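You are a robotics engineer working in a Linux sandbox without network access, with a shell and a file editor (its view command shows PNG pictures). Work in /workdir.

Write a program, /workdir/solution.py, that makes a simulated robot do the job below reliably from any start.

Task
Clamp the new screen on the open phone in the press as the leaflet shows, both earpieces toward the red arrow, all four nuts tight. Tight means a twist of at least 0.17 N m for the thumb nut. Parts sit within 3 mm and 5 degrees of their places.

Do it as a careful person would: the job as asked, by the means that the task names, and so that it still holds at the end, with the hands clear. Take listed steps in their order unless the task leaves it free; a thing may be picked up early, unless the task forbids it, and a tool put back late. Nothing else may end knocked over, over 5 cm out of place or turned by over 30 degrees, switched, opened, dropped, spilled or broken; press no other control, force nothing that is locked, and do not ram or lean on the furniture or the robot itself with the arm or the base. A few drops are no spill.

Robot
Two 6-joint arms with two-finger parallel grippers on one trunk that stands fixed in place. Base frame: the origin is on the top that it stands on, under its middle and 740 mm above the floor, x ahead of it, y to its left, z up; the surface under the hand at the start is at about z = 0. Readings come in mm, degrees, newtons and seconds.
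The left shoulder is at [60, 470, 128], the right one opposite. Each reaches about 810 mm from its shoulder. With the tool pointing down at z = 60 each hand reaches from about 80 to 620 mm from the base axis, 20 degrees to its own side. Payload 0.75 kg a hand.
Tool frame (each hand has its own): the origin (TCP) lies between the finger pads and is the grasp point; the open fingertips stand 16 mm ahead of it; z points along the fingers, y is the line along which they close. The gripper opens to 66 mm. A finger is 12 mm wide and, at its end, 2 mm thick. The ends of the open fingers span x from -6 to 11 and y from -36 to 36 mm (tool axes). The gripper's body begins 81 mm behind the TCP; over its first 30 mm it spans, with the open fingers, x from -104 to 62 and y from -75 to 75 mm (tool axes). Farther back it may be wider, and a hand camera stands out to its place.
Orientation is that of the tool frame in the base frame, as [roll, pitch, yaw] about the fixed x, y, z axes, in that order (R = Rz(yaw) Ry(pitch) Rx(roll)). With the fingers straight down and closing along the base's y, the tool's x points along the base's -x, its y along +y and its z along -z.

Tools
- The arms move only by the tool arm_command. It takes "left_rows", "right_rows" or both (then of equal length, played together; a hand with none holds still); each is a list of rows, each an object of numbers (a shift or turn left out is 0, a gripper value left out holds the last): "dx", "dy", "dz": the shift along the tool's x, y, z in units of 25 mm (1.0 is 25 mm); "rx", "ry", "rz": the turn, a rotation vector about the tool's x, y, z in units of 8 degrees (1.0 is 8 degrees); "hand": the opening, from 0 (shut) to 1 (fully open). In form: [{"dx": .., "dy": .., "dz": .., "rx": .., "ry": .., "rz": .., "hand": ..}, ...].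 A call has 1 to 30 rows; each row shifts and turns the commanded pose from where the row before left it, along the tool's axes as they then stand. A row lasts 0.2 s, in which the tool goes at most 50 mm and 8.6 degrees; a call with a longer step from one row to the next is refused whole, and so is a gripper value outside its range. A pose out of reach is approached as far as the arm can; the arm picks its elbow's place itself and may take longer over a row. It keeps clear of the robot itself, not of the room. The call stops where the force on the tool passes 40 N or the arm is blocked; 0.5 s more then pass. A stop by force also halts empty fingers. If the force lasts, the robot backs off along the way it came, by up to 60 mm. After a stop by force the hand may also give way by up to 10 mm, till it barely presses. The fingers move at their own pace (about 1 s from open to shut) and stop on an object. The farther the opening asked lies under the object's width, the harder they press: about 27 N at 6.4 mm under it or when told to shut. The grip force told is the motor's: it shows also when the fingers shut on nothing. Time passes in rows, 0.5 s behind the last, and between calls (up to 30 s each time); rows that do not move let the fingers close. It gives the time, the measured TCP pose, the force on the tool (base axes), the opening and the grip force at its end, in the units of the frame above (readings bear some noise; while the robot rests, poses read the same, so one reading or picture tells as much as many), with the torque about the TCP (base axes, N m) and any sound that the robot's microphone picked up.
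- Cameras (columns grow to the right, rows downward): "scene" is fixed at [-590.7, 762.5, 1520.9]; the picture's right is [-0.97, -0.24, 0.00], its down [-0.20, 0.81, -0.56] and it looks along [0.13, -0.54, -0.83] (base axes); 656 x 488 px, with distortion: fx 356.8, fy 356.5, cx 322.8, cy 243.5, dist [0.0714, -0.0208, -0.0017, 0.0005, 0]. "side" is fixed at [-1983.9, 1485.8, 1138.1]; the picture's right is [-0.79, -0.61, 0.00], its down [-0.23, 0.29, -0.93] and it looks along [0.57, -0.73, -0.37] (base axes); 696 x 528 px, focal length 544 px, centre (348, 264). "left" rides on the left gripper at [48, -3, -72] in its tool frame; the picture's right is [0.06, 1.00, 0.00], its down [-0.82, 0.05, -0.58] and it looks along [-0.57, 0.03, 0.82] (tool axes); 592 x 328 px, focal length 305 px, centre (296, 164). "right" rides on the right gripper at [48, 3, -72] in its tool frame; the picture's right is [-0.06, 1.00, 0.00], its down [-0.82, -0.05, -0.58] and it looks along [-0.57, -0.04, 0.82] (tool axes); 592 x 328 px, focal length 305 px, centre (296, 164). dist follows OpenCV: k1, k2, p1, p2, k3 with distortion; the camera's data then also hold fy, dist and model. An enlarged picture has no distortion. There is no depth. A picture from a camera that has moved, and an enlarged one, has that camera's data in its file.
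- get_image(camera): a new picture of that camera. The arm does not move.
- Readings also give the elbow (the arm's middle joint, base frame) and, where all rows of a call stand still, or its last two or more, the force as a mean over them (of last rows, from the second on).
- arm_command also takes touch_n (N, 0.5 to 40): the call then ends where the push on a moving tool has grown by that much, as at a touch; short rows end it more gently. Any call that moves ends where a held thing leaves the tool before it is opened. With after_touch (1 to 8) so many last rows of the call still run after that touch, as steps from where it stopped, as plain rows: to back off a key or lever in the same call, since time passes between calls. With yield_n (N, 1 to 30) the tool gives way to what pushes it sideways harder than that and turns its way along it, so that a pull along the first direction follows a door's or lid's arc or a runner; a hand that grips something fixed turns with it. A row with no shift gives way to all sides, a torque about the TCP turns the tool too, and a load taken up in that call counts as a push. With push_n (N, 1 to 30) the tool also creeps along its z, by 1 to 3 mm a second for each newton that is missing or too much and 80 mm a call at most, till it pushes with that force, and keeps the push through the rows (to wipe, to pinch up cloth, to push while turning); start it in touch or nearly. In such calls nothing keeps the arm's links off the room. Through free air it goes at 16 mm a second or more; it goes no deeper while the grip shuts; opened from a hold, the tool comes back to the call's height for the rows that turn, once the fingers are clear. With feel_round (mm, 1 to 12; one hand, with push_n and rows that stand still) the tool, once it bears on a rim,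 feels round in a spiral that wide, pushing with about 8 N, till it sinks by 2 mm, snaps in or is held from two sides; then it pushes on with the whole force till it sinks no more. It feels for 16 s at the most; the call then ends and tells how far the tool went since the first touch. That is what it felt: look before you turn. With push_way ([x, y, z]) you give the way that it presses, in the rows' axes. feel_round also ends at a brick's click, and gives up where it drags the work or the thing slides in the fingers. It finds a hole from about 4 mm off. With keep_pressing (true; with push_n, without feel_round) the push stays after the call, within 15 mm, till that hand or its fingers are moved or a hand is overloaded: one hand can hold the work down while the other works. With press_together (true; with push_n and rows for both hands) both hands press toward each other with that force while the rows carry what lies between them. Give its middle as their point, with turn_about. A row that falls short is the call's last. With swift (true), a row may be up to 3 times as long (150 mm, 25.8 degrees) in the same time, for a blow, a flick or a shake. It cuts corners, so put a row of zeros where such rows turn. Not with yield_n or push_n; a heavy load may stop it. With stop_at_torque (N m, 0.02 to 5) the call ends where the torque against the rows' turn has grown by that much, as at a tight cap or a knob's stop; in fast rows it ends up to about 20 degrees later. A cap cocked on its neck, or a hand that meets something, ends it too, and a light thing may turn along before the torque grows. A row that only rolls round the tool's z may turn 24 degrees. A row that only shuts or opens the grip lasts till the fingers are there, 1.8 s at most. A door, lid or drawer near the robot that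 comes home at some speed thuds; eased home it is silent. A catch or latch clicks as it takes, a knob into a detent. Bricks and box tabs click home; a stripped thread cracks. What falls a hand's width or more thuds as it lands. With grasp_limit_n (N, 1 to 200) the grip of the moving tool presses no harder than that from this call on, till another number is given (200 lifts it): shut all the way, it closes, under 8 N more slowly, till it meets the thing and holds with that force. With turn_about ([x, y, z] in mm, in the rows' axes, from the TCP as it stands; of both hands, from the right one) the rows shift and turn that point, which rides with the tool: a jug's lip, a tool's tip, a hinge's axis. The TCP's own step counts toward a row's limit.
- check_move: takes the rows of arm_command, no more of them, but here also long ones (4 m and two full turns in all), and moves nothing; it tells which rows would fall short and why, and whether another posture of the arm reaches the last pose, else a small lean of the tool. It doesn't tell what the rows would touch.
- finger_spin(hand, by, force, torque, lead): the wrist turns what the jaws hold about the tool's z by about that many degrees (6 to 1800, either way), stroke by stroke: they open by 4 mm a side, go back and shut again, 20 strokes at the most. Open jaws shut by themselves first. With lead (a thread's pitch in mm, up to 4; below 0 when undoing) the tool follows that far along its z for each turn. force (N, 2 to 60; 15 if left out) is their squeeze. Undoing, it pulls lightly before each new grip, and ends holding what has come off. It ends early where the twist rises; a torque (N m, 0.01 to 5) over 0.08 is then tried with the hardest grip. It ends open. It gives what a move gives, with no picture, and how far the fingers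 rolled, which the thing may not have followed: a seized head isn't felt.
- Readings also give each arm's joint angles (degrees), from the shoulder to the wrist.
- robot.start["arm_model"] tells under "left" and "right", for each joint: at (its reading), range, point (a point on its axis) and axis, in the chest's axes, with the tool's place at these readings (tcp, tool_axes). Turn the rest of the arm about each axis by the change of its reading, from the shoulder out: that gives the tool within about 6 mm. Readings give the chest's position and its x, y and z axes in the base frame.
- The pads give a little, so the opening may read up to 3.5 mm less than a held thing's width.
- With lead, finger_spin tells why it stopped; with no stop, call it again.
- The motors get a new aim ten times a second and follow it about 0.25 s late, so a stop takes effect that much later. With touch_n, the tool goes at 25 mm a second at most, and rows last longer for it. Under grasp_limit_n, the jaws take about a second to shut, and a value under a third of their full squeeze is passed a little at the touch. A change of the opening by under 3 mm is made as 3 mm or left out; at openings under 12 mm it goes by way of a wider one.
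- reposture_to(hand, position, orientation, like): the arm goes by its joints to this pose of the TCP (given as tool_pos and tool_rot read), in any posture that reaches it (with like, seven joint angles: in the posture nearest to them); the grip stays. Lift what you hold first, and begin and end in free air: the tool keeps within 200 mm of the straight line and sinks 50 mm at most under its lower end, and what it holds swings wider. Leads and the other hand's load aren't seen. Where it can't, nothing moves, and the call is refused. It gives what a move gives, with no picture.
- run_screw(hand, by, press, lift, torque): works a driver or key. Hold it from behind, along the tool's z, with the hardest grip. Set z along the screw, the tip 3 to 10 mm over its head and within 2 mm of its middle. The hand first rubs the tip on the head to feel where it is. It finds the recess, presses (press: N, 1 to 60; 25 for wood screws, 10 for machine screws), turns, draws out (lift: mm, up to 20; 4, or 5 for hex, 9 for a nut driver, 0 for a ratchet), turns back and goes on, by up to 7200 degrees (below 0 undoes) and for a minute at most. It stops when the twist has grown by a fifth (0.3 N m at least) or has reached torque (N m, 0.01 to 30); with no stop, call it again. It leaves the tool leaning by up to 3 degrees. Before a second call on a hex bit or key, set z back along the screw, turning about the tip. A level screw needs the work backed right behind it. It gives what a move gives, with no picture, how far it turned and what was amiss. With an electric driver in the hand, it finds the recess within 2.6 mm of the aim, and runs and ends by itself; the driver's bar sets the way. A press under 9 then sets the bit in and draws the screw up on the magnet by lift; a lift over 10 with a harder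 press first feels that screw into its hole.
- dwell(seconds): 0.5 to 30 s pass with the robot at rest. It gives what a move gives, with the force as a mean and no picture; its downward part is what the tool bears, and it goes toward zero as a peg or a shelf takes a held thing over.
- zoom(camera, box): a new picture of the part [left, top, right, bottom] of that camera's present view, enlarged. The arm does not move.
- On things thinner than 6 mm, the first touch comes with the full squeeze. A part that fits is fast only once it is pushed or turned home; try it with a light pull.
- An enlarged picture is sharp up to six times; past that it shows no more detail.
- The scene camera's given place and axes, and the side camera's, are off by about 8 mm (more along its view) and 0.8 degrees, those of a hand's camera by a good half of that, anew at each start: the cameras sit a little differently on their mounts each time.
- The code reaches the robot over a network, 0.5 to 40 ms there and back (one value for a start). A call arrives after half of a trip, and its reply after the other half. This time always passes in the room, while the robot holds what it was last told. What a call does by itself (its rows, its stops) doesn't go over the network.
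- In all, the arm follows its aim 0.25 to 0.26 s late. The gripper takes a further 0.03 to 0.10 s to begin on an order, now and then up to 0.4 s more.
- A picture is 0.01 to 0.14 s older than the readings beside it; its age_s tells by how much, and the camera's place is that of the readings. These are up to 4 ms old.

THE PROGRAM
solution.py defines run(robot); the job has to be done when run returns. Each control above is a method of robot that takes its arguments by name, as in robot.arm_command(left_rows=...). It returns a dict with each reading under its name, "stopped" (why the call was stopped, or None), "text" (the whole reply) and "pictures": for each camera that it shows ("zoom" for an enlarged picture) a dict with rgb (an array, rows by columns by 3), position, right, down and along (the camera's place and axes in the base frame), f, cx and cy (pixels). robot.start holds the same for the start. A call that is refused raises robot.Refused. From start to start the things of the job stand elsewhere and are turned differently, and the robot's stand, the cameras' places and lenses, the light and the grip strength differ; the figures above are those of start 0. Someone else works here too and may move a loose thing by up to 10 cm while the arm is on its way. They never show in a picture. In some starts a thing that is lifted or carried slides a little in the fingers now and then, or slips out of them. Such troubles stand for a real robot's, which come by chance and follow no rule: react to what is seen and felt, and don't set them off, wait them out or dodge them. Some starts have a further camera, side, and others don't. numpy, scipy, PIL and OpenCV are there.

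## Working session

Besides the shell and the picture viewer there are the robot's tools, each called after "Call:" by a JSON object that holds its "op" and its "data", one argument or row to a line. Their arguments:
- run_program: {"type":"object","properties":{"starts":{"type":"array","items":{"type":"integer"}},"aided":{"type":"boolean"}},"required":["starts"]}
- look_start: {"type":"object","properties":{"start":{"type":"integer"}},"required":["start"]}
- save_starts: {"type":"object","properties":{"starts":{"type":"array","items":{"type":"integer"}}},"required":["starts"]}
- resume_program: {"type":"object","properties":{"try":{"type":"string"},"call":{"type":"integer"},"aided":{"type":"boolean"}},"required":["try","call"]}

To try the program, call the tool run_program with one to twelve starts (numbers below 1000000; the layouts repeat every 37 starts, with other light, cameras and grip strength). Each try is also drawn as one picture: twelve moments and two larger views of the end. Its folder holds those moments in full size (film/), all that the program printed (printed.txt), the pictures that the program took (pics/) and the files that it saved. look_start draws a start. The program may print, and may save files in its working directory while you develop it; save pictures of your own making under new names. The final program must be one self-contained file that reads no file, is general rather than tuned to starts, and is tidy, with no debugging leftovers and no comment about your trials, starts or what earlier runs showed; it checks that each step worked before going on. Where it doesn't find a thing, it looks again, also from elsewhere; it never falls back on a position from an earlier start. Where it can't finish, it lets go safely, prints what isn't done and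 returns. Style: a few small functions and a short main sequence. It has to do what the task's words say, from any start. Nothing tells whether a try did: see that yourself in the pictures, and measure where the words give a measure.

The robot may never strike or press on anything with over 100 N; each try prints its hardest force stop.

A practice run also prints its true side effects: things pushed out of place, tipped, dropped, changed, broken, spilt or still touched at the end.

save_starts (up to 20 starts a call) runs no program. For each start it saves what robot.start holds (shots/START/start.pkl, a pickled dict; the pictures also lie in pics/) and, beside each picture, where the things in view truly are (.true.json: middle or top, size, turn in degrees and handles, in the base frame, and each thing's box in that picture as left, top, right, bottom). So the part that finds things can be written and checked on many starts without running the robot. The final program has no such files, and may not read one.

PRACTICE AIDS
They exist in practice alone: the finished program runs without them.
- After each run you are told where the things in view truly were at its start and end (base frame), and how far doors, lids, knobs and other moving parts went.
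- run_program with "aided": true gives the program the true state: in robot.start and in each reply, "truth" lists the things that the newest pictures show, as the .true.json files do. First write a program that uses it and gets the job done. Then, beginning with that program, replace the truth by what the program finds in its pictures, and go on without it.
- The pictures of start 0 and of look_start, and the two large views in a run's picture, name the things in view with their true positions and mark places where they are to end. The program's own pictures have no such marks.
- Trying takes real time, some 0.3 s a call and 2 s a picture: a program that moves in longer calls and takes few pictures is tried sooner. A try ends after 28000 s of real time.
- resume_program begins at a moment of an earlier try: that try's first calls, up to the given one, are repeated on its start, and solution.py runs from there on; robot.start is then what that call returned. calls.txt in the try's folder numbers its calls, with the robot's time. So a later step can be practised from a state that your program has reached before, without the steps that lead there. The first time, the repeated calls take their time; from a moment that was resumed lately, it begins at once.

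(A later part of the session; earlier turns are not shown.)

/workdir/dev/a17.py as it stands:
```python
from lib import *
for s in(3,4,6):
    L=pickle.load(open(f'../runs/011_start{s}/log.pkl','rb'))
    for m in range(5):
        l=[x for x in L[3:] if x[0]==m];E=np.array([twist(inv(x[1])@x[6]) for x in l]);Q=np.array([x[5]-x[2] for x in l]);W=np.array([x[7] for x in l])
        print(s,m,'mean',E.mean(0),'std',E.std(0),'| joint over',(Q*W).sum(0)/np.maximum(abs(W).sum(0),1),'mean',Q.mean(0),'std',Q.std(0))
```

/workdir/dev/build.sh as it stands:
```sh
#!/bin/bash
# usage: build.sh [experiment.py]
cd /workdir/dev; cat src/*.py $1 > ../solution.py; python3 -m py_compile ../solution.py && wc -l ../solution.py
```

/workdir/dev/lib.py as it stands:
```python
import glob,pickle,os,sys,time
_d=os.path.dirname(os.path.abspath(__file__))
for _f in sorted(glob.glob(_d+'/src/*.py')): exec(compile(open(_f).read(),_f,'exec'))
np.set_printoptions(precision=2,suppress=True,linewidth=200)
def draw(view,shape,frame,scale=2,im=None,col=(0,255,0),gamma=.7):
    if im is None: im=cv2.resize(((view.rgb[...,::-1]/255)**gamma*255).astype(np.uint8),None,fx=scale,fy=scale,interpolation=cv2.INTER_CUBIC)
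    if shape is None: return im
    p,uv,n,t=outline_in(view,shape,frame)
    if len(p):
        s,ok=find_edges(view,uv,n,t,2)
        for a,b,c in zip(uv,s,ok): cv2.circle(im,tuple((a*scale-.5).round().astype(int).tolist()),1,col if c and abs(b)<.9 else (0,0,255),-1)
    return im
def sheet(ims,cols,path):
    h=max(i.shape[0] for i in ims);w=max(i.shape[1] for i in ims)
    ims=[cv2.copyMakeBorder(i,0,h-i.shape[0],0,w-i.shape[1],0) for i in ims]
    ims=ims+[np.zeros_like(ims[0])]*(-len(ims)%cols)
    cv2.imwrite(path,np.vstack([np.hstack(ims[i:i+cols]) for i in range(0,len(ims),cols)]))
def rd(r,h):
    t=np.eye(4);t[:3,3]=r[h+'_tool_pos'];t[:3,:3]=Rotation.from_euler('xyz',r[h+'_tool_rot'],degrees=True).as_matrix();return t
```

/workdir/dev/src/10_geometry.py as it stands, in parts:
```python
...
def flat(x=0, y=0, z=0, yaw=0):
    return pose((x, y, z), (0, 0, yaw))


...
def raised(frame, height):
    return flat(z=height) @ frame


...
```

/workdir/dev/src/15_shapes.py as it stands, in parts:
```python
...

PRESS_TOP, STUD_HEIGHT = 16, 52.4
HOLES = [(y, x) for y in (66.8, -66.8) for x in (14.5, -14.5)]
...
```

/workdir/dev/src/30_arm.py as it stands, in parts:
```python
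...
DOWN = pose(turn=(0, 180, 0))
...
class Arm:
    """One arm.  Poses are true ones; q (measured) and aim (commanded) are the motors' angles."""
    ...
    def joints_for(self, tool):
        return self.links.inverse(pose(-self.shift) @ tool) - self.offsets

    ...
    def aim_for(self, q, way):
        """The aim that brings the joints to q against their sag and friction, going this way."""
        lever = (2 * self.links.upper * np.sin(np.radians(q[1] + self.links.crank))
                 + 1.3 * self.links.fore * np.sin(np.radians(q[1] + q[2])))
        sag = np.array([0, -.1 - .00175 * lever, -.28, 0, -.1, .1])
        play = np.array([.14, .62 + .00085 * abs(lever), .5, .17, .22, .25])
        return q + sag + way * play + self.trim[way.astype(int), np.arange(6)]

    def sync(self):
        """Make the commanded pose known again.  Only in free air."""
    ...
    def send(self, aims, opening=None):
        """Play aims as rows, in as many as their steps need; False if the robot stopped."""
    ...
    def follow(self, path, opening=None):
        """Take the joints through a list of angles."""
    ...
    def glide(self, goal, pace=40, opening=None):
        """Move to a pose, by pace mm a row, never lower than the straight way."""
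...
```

```bash
cd /workdir; cat runs/012_start3/out.txt; grep -A3 -h calibr runs/012_start{0,13}/out.txt; grep -c False runs/012_start*/out.txt
```

```text
right [330.84  20.49 155.63] [-0.77 -0.36  1.75  0.37 -0.13  0.2 ] True
right [268.68  41.79 125.44] [ 1.85 -2.15  2.2   0.28  0.31  0.19] True
right [369.15   3.17 155.63] [-1.99 -0.81  1.7   0.14 -0.07  0.02] True
right [355.82 -14.58 148.78] [ 0.32 -0.75  0.15  0.1  -0.12  0.03] True
right [316.96 -30.71 131.  ] [ 1.79 -0.47  1.69  0.02  0.2  -0.22] True
right [312.01   9.28 147.07] [-1.18  0.83  1.49 -0.5  -0.23 -0.07] True
right [415.94 -36.81 125.44] [ 3.54 -3.14  6.27  0.21  0.28  0.58] True
right [404.83 -44.8  123.77] [ 0.9   1.33  0.52 -0.2   0.29 -0.26] True
right [360.16  -1.99 153.96] [-1.78  1.57  1.89  0.05 -0.16  0.34] True
fingers True 51.3
left [294.38 -19.34 125.55] [ 0.93  3.12  2.11 -0.6   0.19  0.08] True
left [372.39  51.76 106.33] [-0.51  0.16  0.05  0.11 -0.6   0.25] True
left [317.57  81.55 148.45] [ 1.09  2.84 -0.56 -0.5  -0.01  0.28] True
left [281.99  -4.86 124.4 ] [ 0.7  -1.49  1.47  0.15  0.06  0.01] True
left [338.05  79.32 154.65] [ 0.69  0.55 -1.15  0.1  -0.1   0.37] True
left [342.29 103.12 147.28] [ 1.64 -0.77 -0.69 -0.    0.23  0.25] True
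left [435.62 109.34 125.55] [ 2.55  0.43  1.07 -0.2   0.48 -0.02] True
left [355.75  41.18 106.33] [-0.31 -0.89  0.34  0.08 -0.4   0.06] True
left [448.01  94.86 124.4 ] [ 2.67 -1.16  0.17  0.48  0.31 -0.11] True
fingers True 106.6
calibration [ 3.55 -1.26 -0.13  0.19  0.15 -0.78 -0.16  0.63  0.74 -2.43  2.47  5.81 -0.26  0.31  0.3  -0.01 -0.96 -2.77  0.    0.31 -0.84 -0.39  0.71 -3.26  0.24 -5.26  0.18 -0.01 -0.34 -0.31  0.01  0.97 -2.34] cost 67.26111017036662 153
[368.55  43.74  16.     0.     0.    89.87] [365.  45.  16.]
press bed left [1.16 0.91 2.19 0.09 0.25 0.08] -> [-0.43  0.12  0.18  0.34 -0.53 -0.02] True 7.5 [4.9, -3.3, 0.7]
open phone left [ 1.16 -1.2   0.3   0.32  0.43 -0.33] -> [ 0.97 -0.7  -1.   -0.75 -0.14  0.67] False 10.3 [1.0, -1.7, 6.4]
new screen left [ 1.69 -1.34  2.68  0.4   0.49 -0.02] -> [-1.1  -0.46 -0.63 -0.48  0.03  0.49] False 10.4 [4.9, -2.9, -1.5]
press pad left [ 1.16 -2.48  1.45  0.5   0.15  0.24] -> [-0.03  0.11 -0.95 -0.18 -0.19  0.24] True 2.8 [15.3, -8.1, -0.4]
pressure plate left [ 0.77 -1.08  1.93  0.07  0.54  0.1 ] -> [-0.27 -0.36  0.64 -0.4   0.01  0.2 ] True 3.7 [4.0, -13.4, 1.5]
guide pin right [ 1.21  0.45  0.95 -0.14  0.08 -0.13] -> [1.09 0.4  8.45 0.16 0.77 0.17] False 10.3 [-25.8, -21.4, -7.2]
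guide pin right [ 0.44 -0.18 -0.24 -0.04 -0.21  0.15] -> [-0.49  0.08  0.47 -0.04  0.09  0.15] True 5.8 [-23.0, -15.4, -6.5]
clamp bar right [ 1.09  1.49  2.38 -0.41  0.31  0.08] -> [ 0.19  0.33  0.77  0.29  0.   -0.32] True 8.4 [1.0, 2.2, -0.2]
clamp bar right [ 1.25  2.17  1.32 -0.53  0.21 -0.36] -> [ 0.94  0.73  1.69 -0.09  0.31 -0.17] False 10.3 [9.2, 9.4, -3.8]
thumb nut right [ 0.56 -0.51  1.43  0.05  0.39  0.19] -> [ 0.34  0.23 -0.08 -0.06 -0.21 -0.12] True 4.7 [1.4, 2.6, -0.2]
thumb nut right [ 1.2  -0.94  1.05 -0.05  0.11  0.39] -> [ 0.12  0.05  0.65 -0.16 -0.29  0.49] True 4.7 [12.5, 5.8, -2.2]
thumb nut right [ 0.83  0.37  1.56 -0.15  0.42  0.3 ] -> [ 0.03  0.22 -0.35 -0.05 -0.18 -0.  ] True 5.7 [10.3, 3.9, 0.7]
thumb nut left [ 2.84 -0.73  3.45 -0.04  0.44  0.21] -> [ 1.49 -1.12  2.95 -0.12 -0.06  0.11] False 10.5 [4.6, -14.8, 2.3]
[[ 0.    0.    0.    0.    0.    0.  ]
 [-0.12  0.09 -0.14  0.1   0.45 -0.11]
 [-0.07  0.17 -0.52  0.02  0.4  -0.24]]
[[ 0.    0.    0.    0.    0.    0.  ]
 [ 0.15  0.04  0.    0.    0.34 -0.14]
 [-0.02  0.46 -0.35  0.01  0.44 -0.2 ]]
calibration [ 2.7   0.04  0.07 -1.05 -0.21  0.2   3.39 -0.05 -2.56  2.1  -5.47 -5.01  0.6  -0.53  0.06  0.01 -1.85 -0.16  0.83 -0.21  0.14 -1.92  0.51 -0.54  1.    1.09  2.15 -0.22  0.56  0.2  -0.01  1.85 -2.08] cost 25.967712583945175 141
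[217.7  -54.96  16.     0.     0.    90.07] [215. -55.  16.]
press bed left [ 1.85  0.28  1.37 -0.23  0.17  0.14] -> [-0.18 -0.08  0.5   0.19 -0.43  0.44] True 5.5 [-0.3, 1.8, 2.0]
open phone left [ 1.8  -0.47  0.95 -0.04  0.15 -0.01] -> [-0.11 -0.04  0.93  0.06  0.05  0.09] True 9.2 [2.7, -6.5, -3.5]
--
calibration [ 2.64 -4.27 -0.23 -0.39  0.09 -0.    0.07  0.89 -0.59  1.19 -0.78  0.57 -0.09  0.12  0.02 -0.02 -0.95 -1.35  0.85 -0.33  0.1  -3.55 -0.61  4.47 -5.34 -2.52  3.81  0.01 -0.53 -0.02  0.01  0.96 -1.27] cost 87.30832464604772 147
[367.64 -59.27  16.     0.     0.    89.77] [365. -55.  16.]
press bed left [ 0.42  1.16  1.39 -0.02 -0.11 -0.15] -> [ 0.01  0.2   0.77 -0.09  0.17  0.28] True 1.8 [-15.4, 7.5, -2.6]
open phone left [ 0.03 -0.37  0.11  0.15 -0.07  0.19] -> [ 0.03 -0.37  0.11  0.15 -0.07  0.19] True 0.9 [2.0, -2.7, 6.6]
runs/012_start0/out.txt:2
runs/012_start13/out.txt:3
runs/012_start3/out.txt:5
```

```bash
cd /workdir/dev; sed -i 's/^PRESS_TOP, STUD_HEIGHT = 16/PRESS_TOP, STUD_HEIGHT = 18/' src/15_shapes.py; cat > e4.py <<'E'

def run(robot):
    a=Arm(robot,'right');rng=np.random.default_rng(1);L=[];a.sync()
    P=flat(300,-60,130,60);a.glide(P@DOWN);a.sync()
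    S=np.array([1,1,-1,1,1,1.])
    for mode in range(6):
      for k in range(20):
        G=P@flat(*rng.normal(0,1.2,3))@DOWN;t=a.joints_for(G);p=a.q
        if mode==0: a.follow([t-S*1.2,t-S*1.2,t])
        if mode==1: a.follow([t-S*.6,t-S*.6,t-S*.3,t])
        if mode==2: u=a.joints_for(raised(G,12));a.follow([u,u,t])
        if mode==3: u=a.joints_for(raised(G,12));a.follow([u,u,t*.5+u*.5,t*.8+u*.2,t,t])
        if mode==4:
            aim=a.aim_for(t,S);mid=a.aim_for(t,0*S);a.send([a.aim_for(t-S*.6,-S)]*2+[mid,aim,aim,mid])
        if mode==5:
            aim=a.aim_for(t,S);a.send([a.aim_for(t-S*.6,-S)]*2+[aim-[0,0,0,0,0,2],aim,aim+[0,0,0,0,0,2],aim])
        L.append((mode,G,t,p,a.aim,a.q,a.tool,a.way))
    pickle.dump(L,open('log.pkl','wb'))
E
./build.sh e4.py; sed -i 's/011_start/013_start/; s/range(5)/range(6)/; s/in(3,4,6)/in(3,4)/; s/L\[3:\] if x\[0\]==m\]/L if x[0]==m][1:]/' a17.py
```

```text
566 ../solution.py
```

Call:
{"op": "run_program", "data": {
  "starts": [3,4],
  "aided": true
}}

```text
start 3: the program ran to its end; ended at 181 s after 123 calls; force stops 0; side effects: none; picture: runs/013_start3/film.png
truly, at the start (base frame, mm): press bed middle [408.0, 374.0, 18.0], turned 0.0 degrees; open phone middle [330.0, 264.0, 18.0], turned -90.0 degrees; new screen middle [408.0, 264.0, 15.0], turned -90.0 degrees; press pad middle [486.0, 264.0, 18.0], turned -90.0 degrees; pressure plate middle [185.0, 43.0, 4.0], turned -106.0 degrees; guide pin middle [498.0, -124.0, 26.0], turned 90.0 degrees; guide pin middle [498.0, -162.0, 26.0], turned 90.0 degrees; guide pin middle [498.0, -200.0, 26.0], turned 90.0 degrees; guide pin middle [498.0, -238.0, 26.0], turned 90.0 degrees; clamp bar middle [242.0, -295.0, 5.0], turned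 -175.0 degrees; clamp bar middle [445.0, -34.0, 5.0], turned 5.0 degrees; thumb nut middle [323.0, -220.0, 7.0], turned 130.0 degrees; thumb nut middle [428.0, -286.0, 7.0], turned 32.0 degrees; thumb nut middle [480.0, -332.0, 7.0], turned -125.0 degrees; thumb nut middle [194.0, 54.0, 15.0], turned 166.0 degrees; leaflet middle [633.0, 66.0, 133.0], turned -90.0 degrees
truly, at the end (base frame, mm): press bed middle [408.0, 374.0, 18.0], turned 0.0 degrees; open phone middle [330.0, 264.0, 18.0], turned -90.0 degrees; new screen middle [408.0, 264.0, 15.0], turned -90.0 degrees; press pad middle [486.0, 264.0, 18.0], turned -90.0 degrees; pressure plate middle [185.0, 43.0, 4.0], turned -106.0 degrees; guide pin middle [498.0, -124.0, 26.0], turned 90.0 degrees; guide pin middle [498.0, -162.0, 26.0], turned 90.0 degrees; guide pin middle [498.0, -200.0, 26.0], turned 90.0 degrees; guide pin middle [498.0, -238.0, 26.0], turned 90.0 degrees; clamp bar middle [242.0, -295.0, 5.0], turned -175.0 degrees; clamp bar middle [445.0, -34.0, 5.0], turned 5.0 degrees; thumb nut middle [323.0, -220.0, 7.0], turned 130.0 degrees; thumb nut middle [428.0, -286.0, 7.0], turned 32.0 degrees; thumb nut middle [480.0, -332.0, 7.0], turned -125.0 degrees; thumb nut middle [194.0, 54.0, 15.0], turned 166.0 degrees; leaflet middle [633.0, 66.0, 133.0], turned -90.0 degrees

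start 4: the program ran to its end; ended at 179 s after 123 calls; force stops 0; side effects: none; picture: runs/013_start4/film.png
truly, at the start (base frame, mm): press bed middle [308.0, 374.0, 18.0], turned 0.0 degrees; open phone middle [230.0, 264.0, 18.0], turned -90.0 degrees; new screen middle [308.0, 264.0, 15.0], turned -90.0 degrees; press pad middle [386.0, 264.0, 18.0], turned -90.0 degrees; pressure plate middle [219.0, -127.0, 4.0], turned -85.0 degrees; guide pin middle [398.0, -124.0, 26.0], turned 90.0 degrees; guide pin middle [398.0, -162.0, 26.0], turned 90.0 degrees; guide pin middle [398.0, -200.0, 26.0], turned 90.0 degrees; guide pin middle [398.0, -238.0, 26.0], turned 90.0 degrees; clamp bar middle [167.0, -313.0, 5.0], turned -7.0 degrees; clamp bar middle [447.0, -311.0, 5.0], turned -46.0 degrees; thumb nut middle [103.0, -91.0, 7.0], turned 25.0 degrees; thumb nut middle [344.0, 70.0, 7.0], turned -26.0 degrees; thumb nut middle [130.0, -207.0, 7.0], turned -160.0 degrees; thumb nut middle [302.0, -322.0, 7.0], turned 173.0 degrees; leaflet middle [531.0, 56.0, 133.0], turned -89.0 degrees
truly, at the end (base frame, mm): press bed middle [308.0, 374.0, 18.0], turned 0.0 degrees; open phone middle [230.0, 264.0, 18.0], turned -90.0 degrees; new screen middle [308.0, 264.0, 15.0], turned -90.0 degrees; press pad middle [386.0, 264.0, 18.0], turned -90.0 degrees; pressure plate middle [219.0, -127.0, 4.0], turned -85.0 degrees; guide pin middle [398.0, -124.0, 26.0], turned 90.0 degrees; guide pin middle [398.0, -162.0, 26.0], turned 90.0 degrees; guide pin middle [398.0, -200.0, 26.0], turned 90.0 degrees; guide pin middle [398.0, -238.0, 26.0], turned 90.0 degrees; clamp bar middle [167.0, -313.0, 5.0], turned -7.0 degrees; clamp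 bar middle [447.0, -311.0, 5.0], turned -46.0 degrees; thumb nut middle [103.0, -91.0, 7.0], turned 25.0 degrees; thumb nut middle [344.0, 70.0, 7.0], turned -26.0 degrees; thumb nut middle [130.0, -207.0, 7.0], turned -160.0 degrees; leaflet middle [531.0, 56.0, 133.0], turned -89.0 degrees
```

```bash
cd /workdir/dev; python3 a17.py | cut -d'|' -f1; python3 a17.py | sed 's/.*mean//'
```

```text
3 0 mean [ 0.46  0.92 -0.49  0.09 -0.11  0.24] std [0.94 0.55 0.88 0.09 0.11 0.05] 
3 1 mean [ 0.22 -0.16  0.33  0.06 -0.06  0.23] std [0.53 0.49 0.46 0.1  0.09 0.04] 
3 2 mean [ 0.63 -0.28  0.73  0.06  0.11  0.14] std [0.92 0.72 0.92 0.09 0.13 0.15] 
3 3 mean [ 0.01 -0.64  1.7   0.07  0.27  0.08] std [0.76 0.94 0.66 0.08 0.15 0.21] 
3 4 mean [-0.88 -0.14 -0.04  0.09  0.05  0.03] std [0.48 0.4  0.66 0.11 0.08 0.05] 
3 5 mean [-1.4   1.19  0.47 -0.12  0.18  0.59] std [0.42 0.55 0.66 0.06 0.05 0.1 ] 
4 0 mean [ 0.77 -0.09  0.63  0.08 -0.02  0.22] std [1.13 1.04 0.91 0.09 0.09 0.07] 
4 1 mean [0.44 0.46 0.98 0.04 0.04 0.17] std [0.91 0.77 0.83 0.1  0.14 0.16] 
4 2 mean [ 1.09 -0.46  0.8   0.02  0.18  0.12] std [1.27 1.68 1.32 0.08 0.13 0.16] 
4 3 mean [ 0.21 -0.63  2.15  0.01  0.27  0.12] std [0.86 1.1  0.73 0.09 0.11 0.12] 
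4 4 mean [-0.45 -0.39  1.28  0.04  0.16  0.33] std [0.51 0.77 0.57 0.07 0.09 0.05] 
4 5 mean [-1.64  0.97  1.9  -0.06  0.21  0.68] std [0.6  0.83 0.67 0.06 0.1  0.13] 
 [ 0.15 -0.19  0.21 -0.09 -0.12  0.4 ] std [0.08 0.21 0.36 0.09 0.26 0.1 ]
 [ 0.01 -0.08  0.19 -0.06 -0.18  0.24] std [0.07 0.11 0.17 0.11 0.13 0.08]
 [-0.01 -0.03  0.19 -0.06 -0.05  0.14] std [0.1  0.17 0.31 0.09 0.17 0.21]
 [-0.05  0.25 -0.08 -0.08  0.1   0.05] std [0.12 0.17 0.27 0.08 0.24 0.24]
 [ 0.02  0.22 -0.36 -0.09  0.19  0.07] std [0.07 0.12 0.2  0.11 0.15 0.1 ]
 [ 0.09  0.44 -0.61  0.12  0.35  0.67] std [0.06 0.09 0.12 0.06 0.11 0.11]
 [ 0.02 -0.15  0.36 -0.08 -0.23  0.25] std [0.12 0.24 0.37 0.09 0.2  0.13]
 [ 0.07 -0.03  0.24 -0.04 -0.17  0.25] std [0.11 0.23 0.38 0.11 0.26 0.23]
 [-0.05 -0.06  0.26 -0.02 -0.01  0.08] std [0.21 0.26 0.44 0.08 0.32 0.28]
 [-0.07  0.23  0.05 -0.01 -0.    0.05] std [0.13 0.18 0.29 0.09 0.16 0.16]
 [-0.03  0.25 -0.16 -0.04  0.06  0.31] std [0.09 0.1  0.18 0.08 0.16 0.1 ]
 [ 0.09  0.55 -0.52  0.07  0.18  0.76] std [0.1  0.13 0.27 0.06 0.21 0.13]
```

```bash
cd /workdir/dev && ls -la . src && cat build.sh lib.py && cat src/10_geometry.py src/11_debug.py src/15_shapes.py
```

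```text
.:
total 1762796
drwxr-xr-x 3 agent agent      4096 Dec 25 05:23 .
drwxr-xr-x 8 agent agent      4096 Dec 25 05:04 ..
-rw-r--r-- 1 agent agent       710 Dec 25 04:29 a1.py
-rw-r--r-- 1 agent agent       744 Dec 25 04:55 a10.py
-rw-r--r-- 1 agent agent       684 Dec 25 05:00 a11.py
-rw-r--r-- 1 agent agent      1748 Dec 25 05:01 a12.py
-rw-r--r-- 1 agent agent      1521 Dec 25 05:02 a13.py
-rw-r--r-- 1 agent agent       613 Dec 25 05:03 a14.py
-rw-r--r-- 1 agent agent      1575 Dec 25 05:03 a15.py
-rw-r--r-- 1 agent agent       936 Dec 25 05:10 a16.py
-rw-r--r-- 1 agent agent       409 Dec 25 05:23 a17.py
-rw-r--r-- 1 agent agent      2203 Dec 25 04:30 a2.py
-rw-r--r-- 1 agent agent      4063 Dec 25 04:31 a3.py
-rw-r--r-- 1 agent agent       542 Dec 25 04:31 a4.py
-rw-r--r-- 1 agent agent      2023 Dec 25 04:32 a5.py
-rw-r--r-- 1 agent agent      1002 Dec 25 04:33 a6.py
-rw-r--r-- 1 agent agent      1994 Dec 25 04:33 a7.py
-rw-r--r-- 1 agent agent      2976 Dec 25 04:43 a8.py
-rw-r--r-- 1 agent agent      1294 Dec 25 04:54 a9.py
-rwxr-xr-x 1 agent agent       158 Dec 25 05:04 build.sh
-rw-r--r-- 1 agent agent 454590483 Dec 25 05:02 cal009.pkl
-rw-r--r-- 1 agent agent 454687842 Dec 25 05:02 cal009b.pkl
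-rw-r--r-- 1 agent agent      1023 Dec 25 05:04 e1.py
-rw-r--r-- 1 agent agent      1107 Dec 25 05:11 e2.py
-rw-r--r-- 1 agent agent      3029 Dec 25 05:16 e3.py
-rw-r--r-- 1 agent agent       897 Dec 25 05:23 e4.py
-rw-r--r-- 1 agent agent      1538 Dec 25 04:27 kin.py
-rw-r--r-- 1 agent agent      1172 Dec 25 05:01 lib.py
-rw-r--r-- 1 agent agent       922 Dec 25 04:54 pl.py
-rw-r--r-- 1 agent agent 447836809 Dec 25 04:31 press_fit.pkl
-rw-r--r-- 1 agent agent 447837323 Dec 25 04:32 press_fit2.pkl
drwxr-xr-x 2 agent agent      4096 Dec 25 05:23 src
-rw-r--r-- 1 agent agent      2634 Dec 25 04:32 v0.py
-rw-r--r-- 1 agent agent      1844 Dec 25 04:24 x0.py

src:
total 44
drwxr-xr-x 2 agent agent 4096 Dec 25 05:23 .
drwxr-xr-x 3 agent agent 4096 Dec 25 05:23 ..
-rw-r--r-- 1 agent agent 4004 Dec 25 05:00 10_geometry.py
-rw-r--r-- 1 agent agent  200 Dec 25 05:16 11_debug.py
-rw-r--r-- 1 agent agent 3083 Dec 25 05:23 15_shapes.py
-rw-r--r-- 1 agent agent 6712 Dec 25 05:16 20_edges.py
-rw-r--r-- 1 agent agent 7097 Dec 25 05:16 30_arm.py
-rw-r--r-- 1 agent agent 4113 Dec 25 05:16 40_calibrate.py
#!/bin/bash
# usage: build.sh [experiment.py]
cd /workdir/dev; cat src/*.py $1 > ../solution.py; python3 -m py_compile ../solution.py && wc -l ../solution.py
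import glob,pickle,os,sys,time
_d=os.path.dirname(os.path.abspath(__file__))
for _f in sorted(glob.glob(_d+'/src/*.py')): exec(compile(open(_f).read(),_f,'exec'))
np.set_printoptions(precision=2,suppress=True,linewidth=200)
def draw(view,shape,frame,scale=2,im=None,col=(0,255,0),gamma=.7):
    if im is None: im=cv2.resize(((view.rgb[...,::-1]/255)**gamma*255).astype(np.uint8),None,fx=scale,fy=scale,interpolation=cv2.INTER_CUBIC)
    if shape is None: return im
    p,uv,n,t=outline_in(view,shape,frame)
    if len(p):
        s,ok=find_edges(view,uv,n,t,2)
        for a,b,c in zip(uv,s,ok): cv2.circle(im,tuple((a*scale-.5).round().astype(int).tolist()),1,col if c and abs(b)<.9 else (0,0,255),-1)
    return im
def sheet(ims,cols,path):
    h=max(i.shape[0] for i in ims);w=max(i.shape[1] for i in ims)
    ims=[cv2.copyMakeBorder(i,0,h-i.shape[0],0,w-i.shape[1],0) for i in ims]
    ims=ims+[np.zeros_like(ims[0])]*(-len(ims)%cols)
    cv2.imwrite(path,np.vstack([np.hstack(ims[i:i+cols]) for i in range(0,len(ims),cols)]))
def rd(r,h):
    t=np.eye(4);t[:3,3]=r[h+'_tool_pos'];t[:3,:3]=Rotation.from_euler('xyz',r[h+'_tool_rot'],degrees=True).as_matrix();return t
"""Clamp a new screen on an open phone in the screen press.

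Units are mm and degrees; a pose is a 4 x 4 matrix.  The pose of a thing is
that of the middle of its top face, with x along its length and z up.
"""
import itertools

import cv2
import numpy as np
from scipy.ndimage import gaussian_filter1d
from scipy.optimize import least_squares
from scipy.spatial.transform import Rotation

inv = np.linalg.inv
norm = np.linalg.norm


class Trouble(Exception):
    """A step did not work out."""


# ---------------------------------------------------------------- geometry

def pose(xyz=(0, 0, 0), turn=(0, 0, 0)):
    """The pose with this position and this rotation vector."""
    result = np.eye(4)
    result[:3, :3] = cv2.Rodrigues(np.radians(np.asarray(turn, float)))[0]
    result[:3, 3] = xyz
    return result


def flat(x=0, y=0, z=0, yaw=0):
    return pose((x, y, z), (0, 0, yaw))


def twist(frame):
    """Position and rotation vector of a pose, as six numbers."""
    return np.r_[frame[:3, 3], Rotation.from_matrix(frame[:3, :3]).as_rotvec(degrees=True)]


def apply(frame, points):
    return points @ frame[:3, :3].T + frame[:3, 3]


def raised(frame, height):
    return flat(z=height) @ frame


def yaw_of(frame):
    return np.degrees(np.arctan2(frame[1, 0], frame[0, 0]))


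def lean_of(frame):
    return np.degrees(np.arccos(np.clip(frame[2, 2], -1, 1)))


def apart(a, b):
    """Horizontal distance between two poses."""
    return norm(a[:2, 3] - b[:2, 3])


def unit(vectors):
    return vectors / (norm(vectors, axis=-1, keepdims=True) + 1e-12)


def about(axis, degrees):
    """Rotation matrices about one coordinate axis, for any array of angles."""
    angle = np.radians(degrees)
    i, j = (axis + 1) % 3, (axis + 2) % 3
    result = np.zeros(np.shape(angle) + (3, 3))
    result[..., axis, axis] = 1
    result[..., i, i] = result[..., j, j] = np.cos(angle)
    result[..., j, i] = np.sin(angle)
    result[..., i, j] = -np.sin(angle)
    return result


class Linkage:
    """Forward and inverse kinematics of one arm; both take arrays of cases."""

    def __init__(self, model, chest):
        shoulder, elbow, wrist = np.array(model['point'])[[1, 3, 5]]
        rise = elbow - shoulder
        self.shoulder = shoulder + chest
        self.upper, self.fore, self.hand = norm(rise), norm(wrist - elbow), norm(model['tcp'] - wrist)
        ahead = rise[:2] @ unit((wrist - shoulder)[:2])
        self.crank = np.degrees(np.arctan2(ahead, rise[2])) - model['at'][1]
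        self.limits = np.delete(model['range'], 2, 0).T

    def forward(self, q):
        waist = about(2, q[..., 0])
        upper = waist @ about(1, q[..., 1] + self.crank)
        fore = waist @ about(1, q[..., 1] + q[..., 2] - 90)
        tool = fore @ about(0, q[..., 3]) @ about(1, q[..., 4]) @ about(0, q[..., 5]) @ about(1, 90)
        result = np.zeros(q.shape[:-1] + (4, 4))
        result[..., :3, :3], result[..., 3, 3] = tool, 1
        result[..., :3, 3] = (self.shoulder + self.upper * upper[..., 2]
                              + self.fore * fore[..., 0] + self.hand * tool[..., 2])
        return result

    def inverse(self, tool):
        x, y, z = np.moveaxis(tool[..., :3, 3] - self.hand * tool[..., :3, 2] - self.shoulder, -1, 0)
        cosine = (x * x + y * y + z * z - self.upper ** 2 - self.fore ** 2) / (2 * self.upper * self.fore)
        bend = np.arccos(np.clip(cosine, -1, 1))
        slope = (np.arctan2(np.hypot(x, y), z)
                 - np.arctan2(self.fore * np.sin(bend), self.upper + self.fore * np.cos(bend)))
        waist = np.arctan2(y, x)
        fore = about(2, np.degrees(waist)) @ about(1, np.degrees(slope + bend) - 90)
        m = fore.swapaxes(-1, -2) @ tool[..., :3, :3] @ about(1, -90)
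        q = np.stack([waist, slope, bend, np.arctan2(m[..., 1, 0], -m[..., 2, 0]),
                      np.arccos(np.clip(m[..., 0, 0], -1, 1)), np.arctan2(m[..., 0, 1], m[..., 0, 2])], -1)
        return np.degrees(q) + [0, -self.crank, self.crank, 0, 0, 0]


import pickle, time
_OUT = []
def log(*a):
    if not _OUT: _OUT.append(open('out.txt', 'w')); np.set_printoptions(precision=2, suppress=True, linewidth=220)
    print(*a, file=_OUT[0], flush=True)


# ---------------------------------------------------------------- what the things look like
# A shape takes the eye's place in the thing's frame and gives the edges that show from there:
# rows of point, tangent, outward direction and colour step from inside to outside (zero: any).

GAMMA, FAINTEST_EDGE, EDGE_NOISE = 2.4, 2.5, .8
ANY, DARK, RED = np.zeros(3), np.ones(3) / 3, np.array([-1, .5, .5])
UP = np.array([0, 0, 1.])

PRESS_TOP, STUD_HEIGHT = 18, 52.4
HOLES = [(y, x) for y in (66.8, -66.8) for x in (14.5, -14.5)]
STUDS = [(y, x) for y in (38.3, -38.3) for x in (32.8, -32.8)]
SCREWS = [(y, x) for y in (90, -90) for x in (50, -50)]
ARROW = np.array([[80, -16, 1.5], [96, 0, 1.5], [80, 16, 1.5]])
FINGER_HULL = np.array([[x, y, z] for z, xs, ys in ((16, (-6, 6), (0, 2)), (-45, (-31, 26), (0, 22)))
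                        for x in xs for y in ys], float)


def edges(points, tangents, outward, tint):
    return np.hstack(np.broadcast_arrays(points, tangents, outward, tint))


def line(a, b, count, outward=None, tint=ANY):
    a, b = np.array(a, float), np.array(b, float)
    points = a + (np.arange(count)[:, None] + 1) / (count + 1) * (b - a)
    return edges(points, unit(b - a), np.cross(unit(b - a), UP) if outward is None else outward, tint)


def arc(centre, radius, count, tint=ANY, start=0, sweep=360):
    turns = about(2, start + (np.arange(count) + .5) / count * sweep)
    return edges(centre + radius * turns[:, :, 0], turns[:, :, 1], turns[:, :, 0], tint)


def oblong(length, width, radius, pitch, tint=ANY):
    """A rectangle with round corners."""
    parts = []
    for quarter, (a, b) in enumerate([(length / 2, width / 2), (width / 2, length / 2)] * 2):
        turn = about(2, 90 * quarter)
        parts += [line(turn @ [a, radius - b, 0], turn @ [a, b - radius, 0], int(2 * (b - radius) / pitch), tint=tint),
                  arc(turn @ [a - radius, b - radius, 0], radius, int(radius / pitch + 1), tint, 90 * quarter, 90)]
    return np.vstack(parts)


def facing(rim, eye):
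    """Which edges of a top face have their side wall turned to the eye."""
    return ((eye - rim[:, :3]) * rim[:, 6:9]).sum(1) > 0


def lowered(rim, depth):
    return rim - np.eye(12)[2] * depth


PRESS_RIM = oblong(200, 120, 6.5, 4, DARK)
PRESS_MARKS = np.vstack([arc((*at, 0), 5.6, 14, DARK) for at in HOLES]
                        + [arc((*at, 1.1), 2.7, 8, -DARK) for at in SCREWS]
                        + [line(ARROW[i - 1], ARROW[i], 8, tint=RED) for i in range(3)])


def press_shape(eye):
    return np.vstack([PRESS_RIM[~facing(PRESS_RIM, eye)], PRESS_MARKS])


FINGER = [7.5, 16.4, -1.76, 16.4, -9.77, 9.68, -.39, 17.1, 12.22]


def finger_shape(opening):
    g = FINGER
    one = np.vstack([line((g[7], g[8], -20), (g[5], g[6], 14), 14, [1, 0, 0], DARK),
                     line((g[0], 0, g[1]), (g[2], 0, g[3]), 10, [0, -1, 0], DARK),
                     line((g[2], 0, g[3]), (g[4], 0, -30), 20, [0, -1, 0], DARK)]) + np.eye(12)[1] * opening / 2
    both = np.vstack([one, one * np.r_[[1, -1, 1] * 3, 1, 1, 1]])
    return lambda eye: both
```

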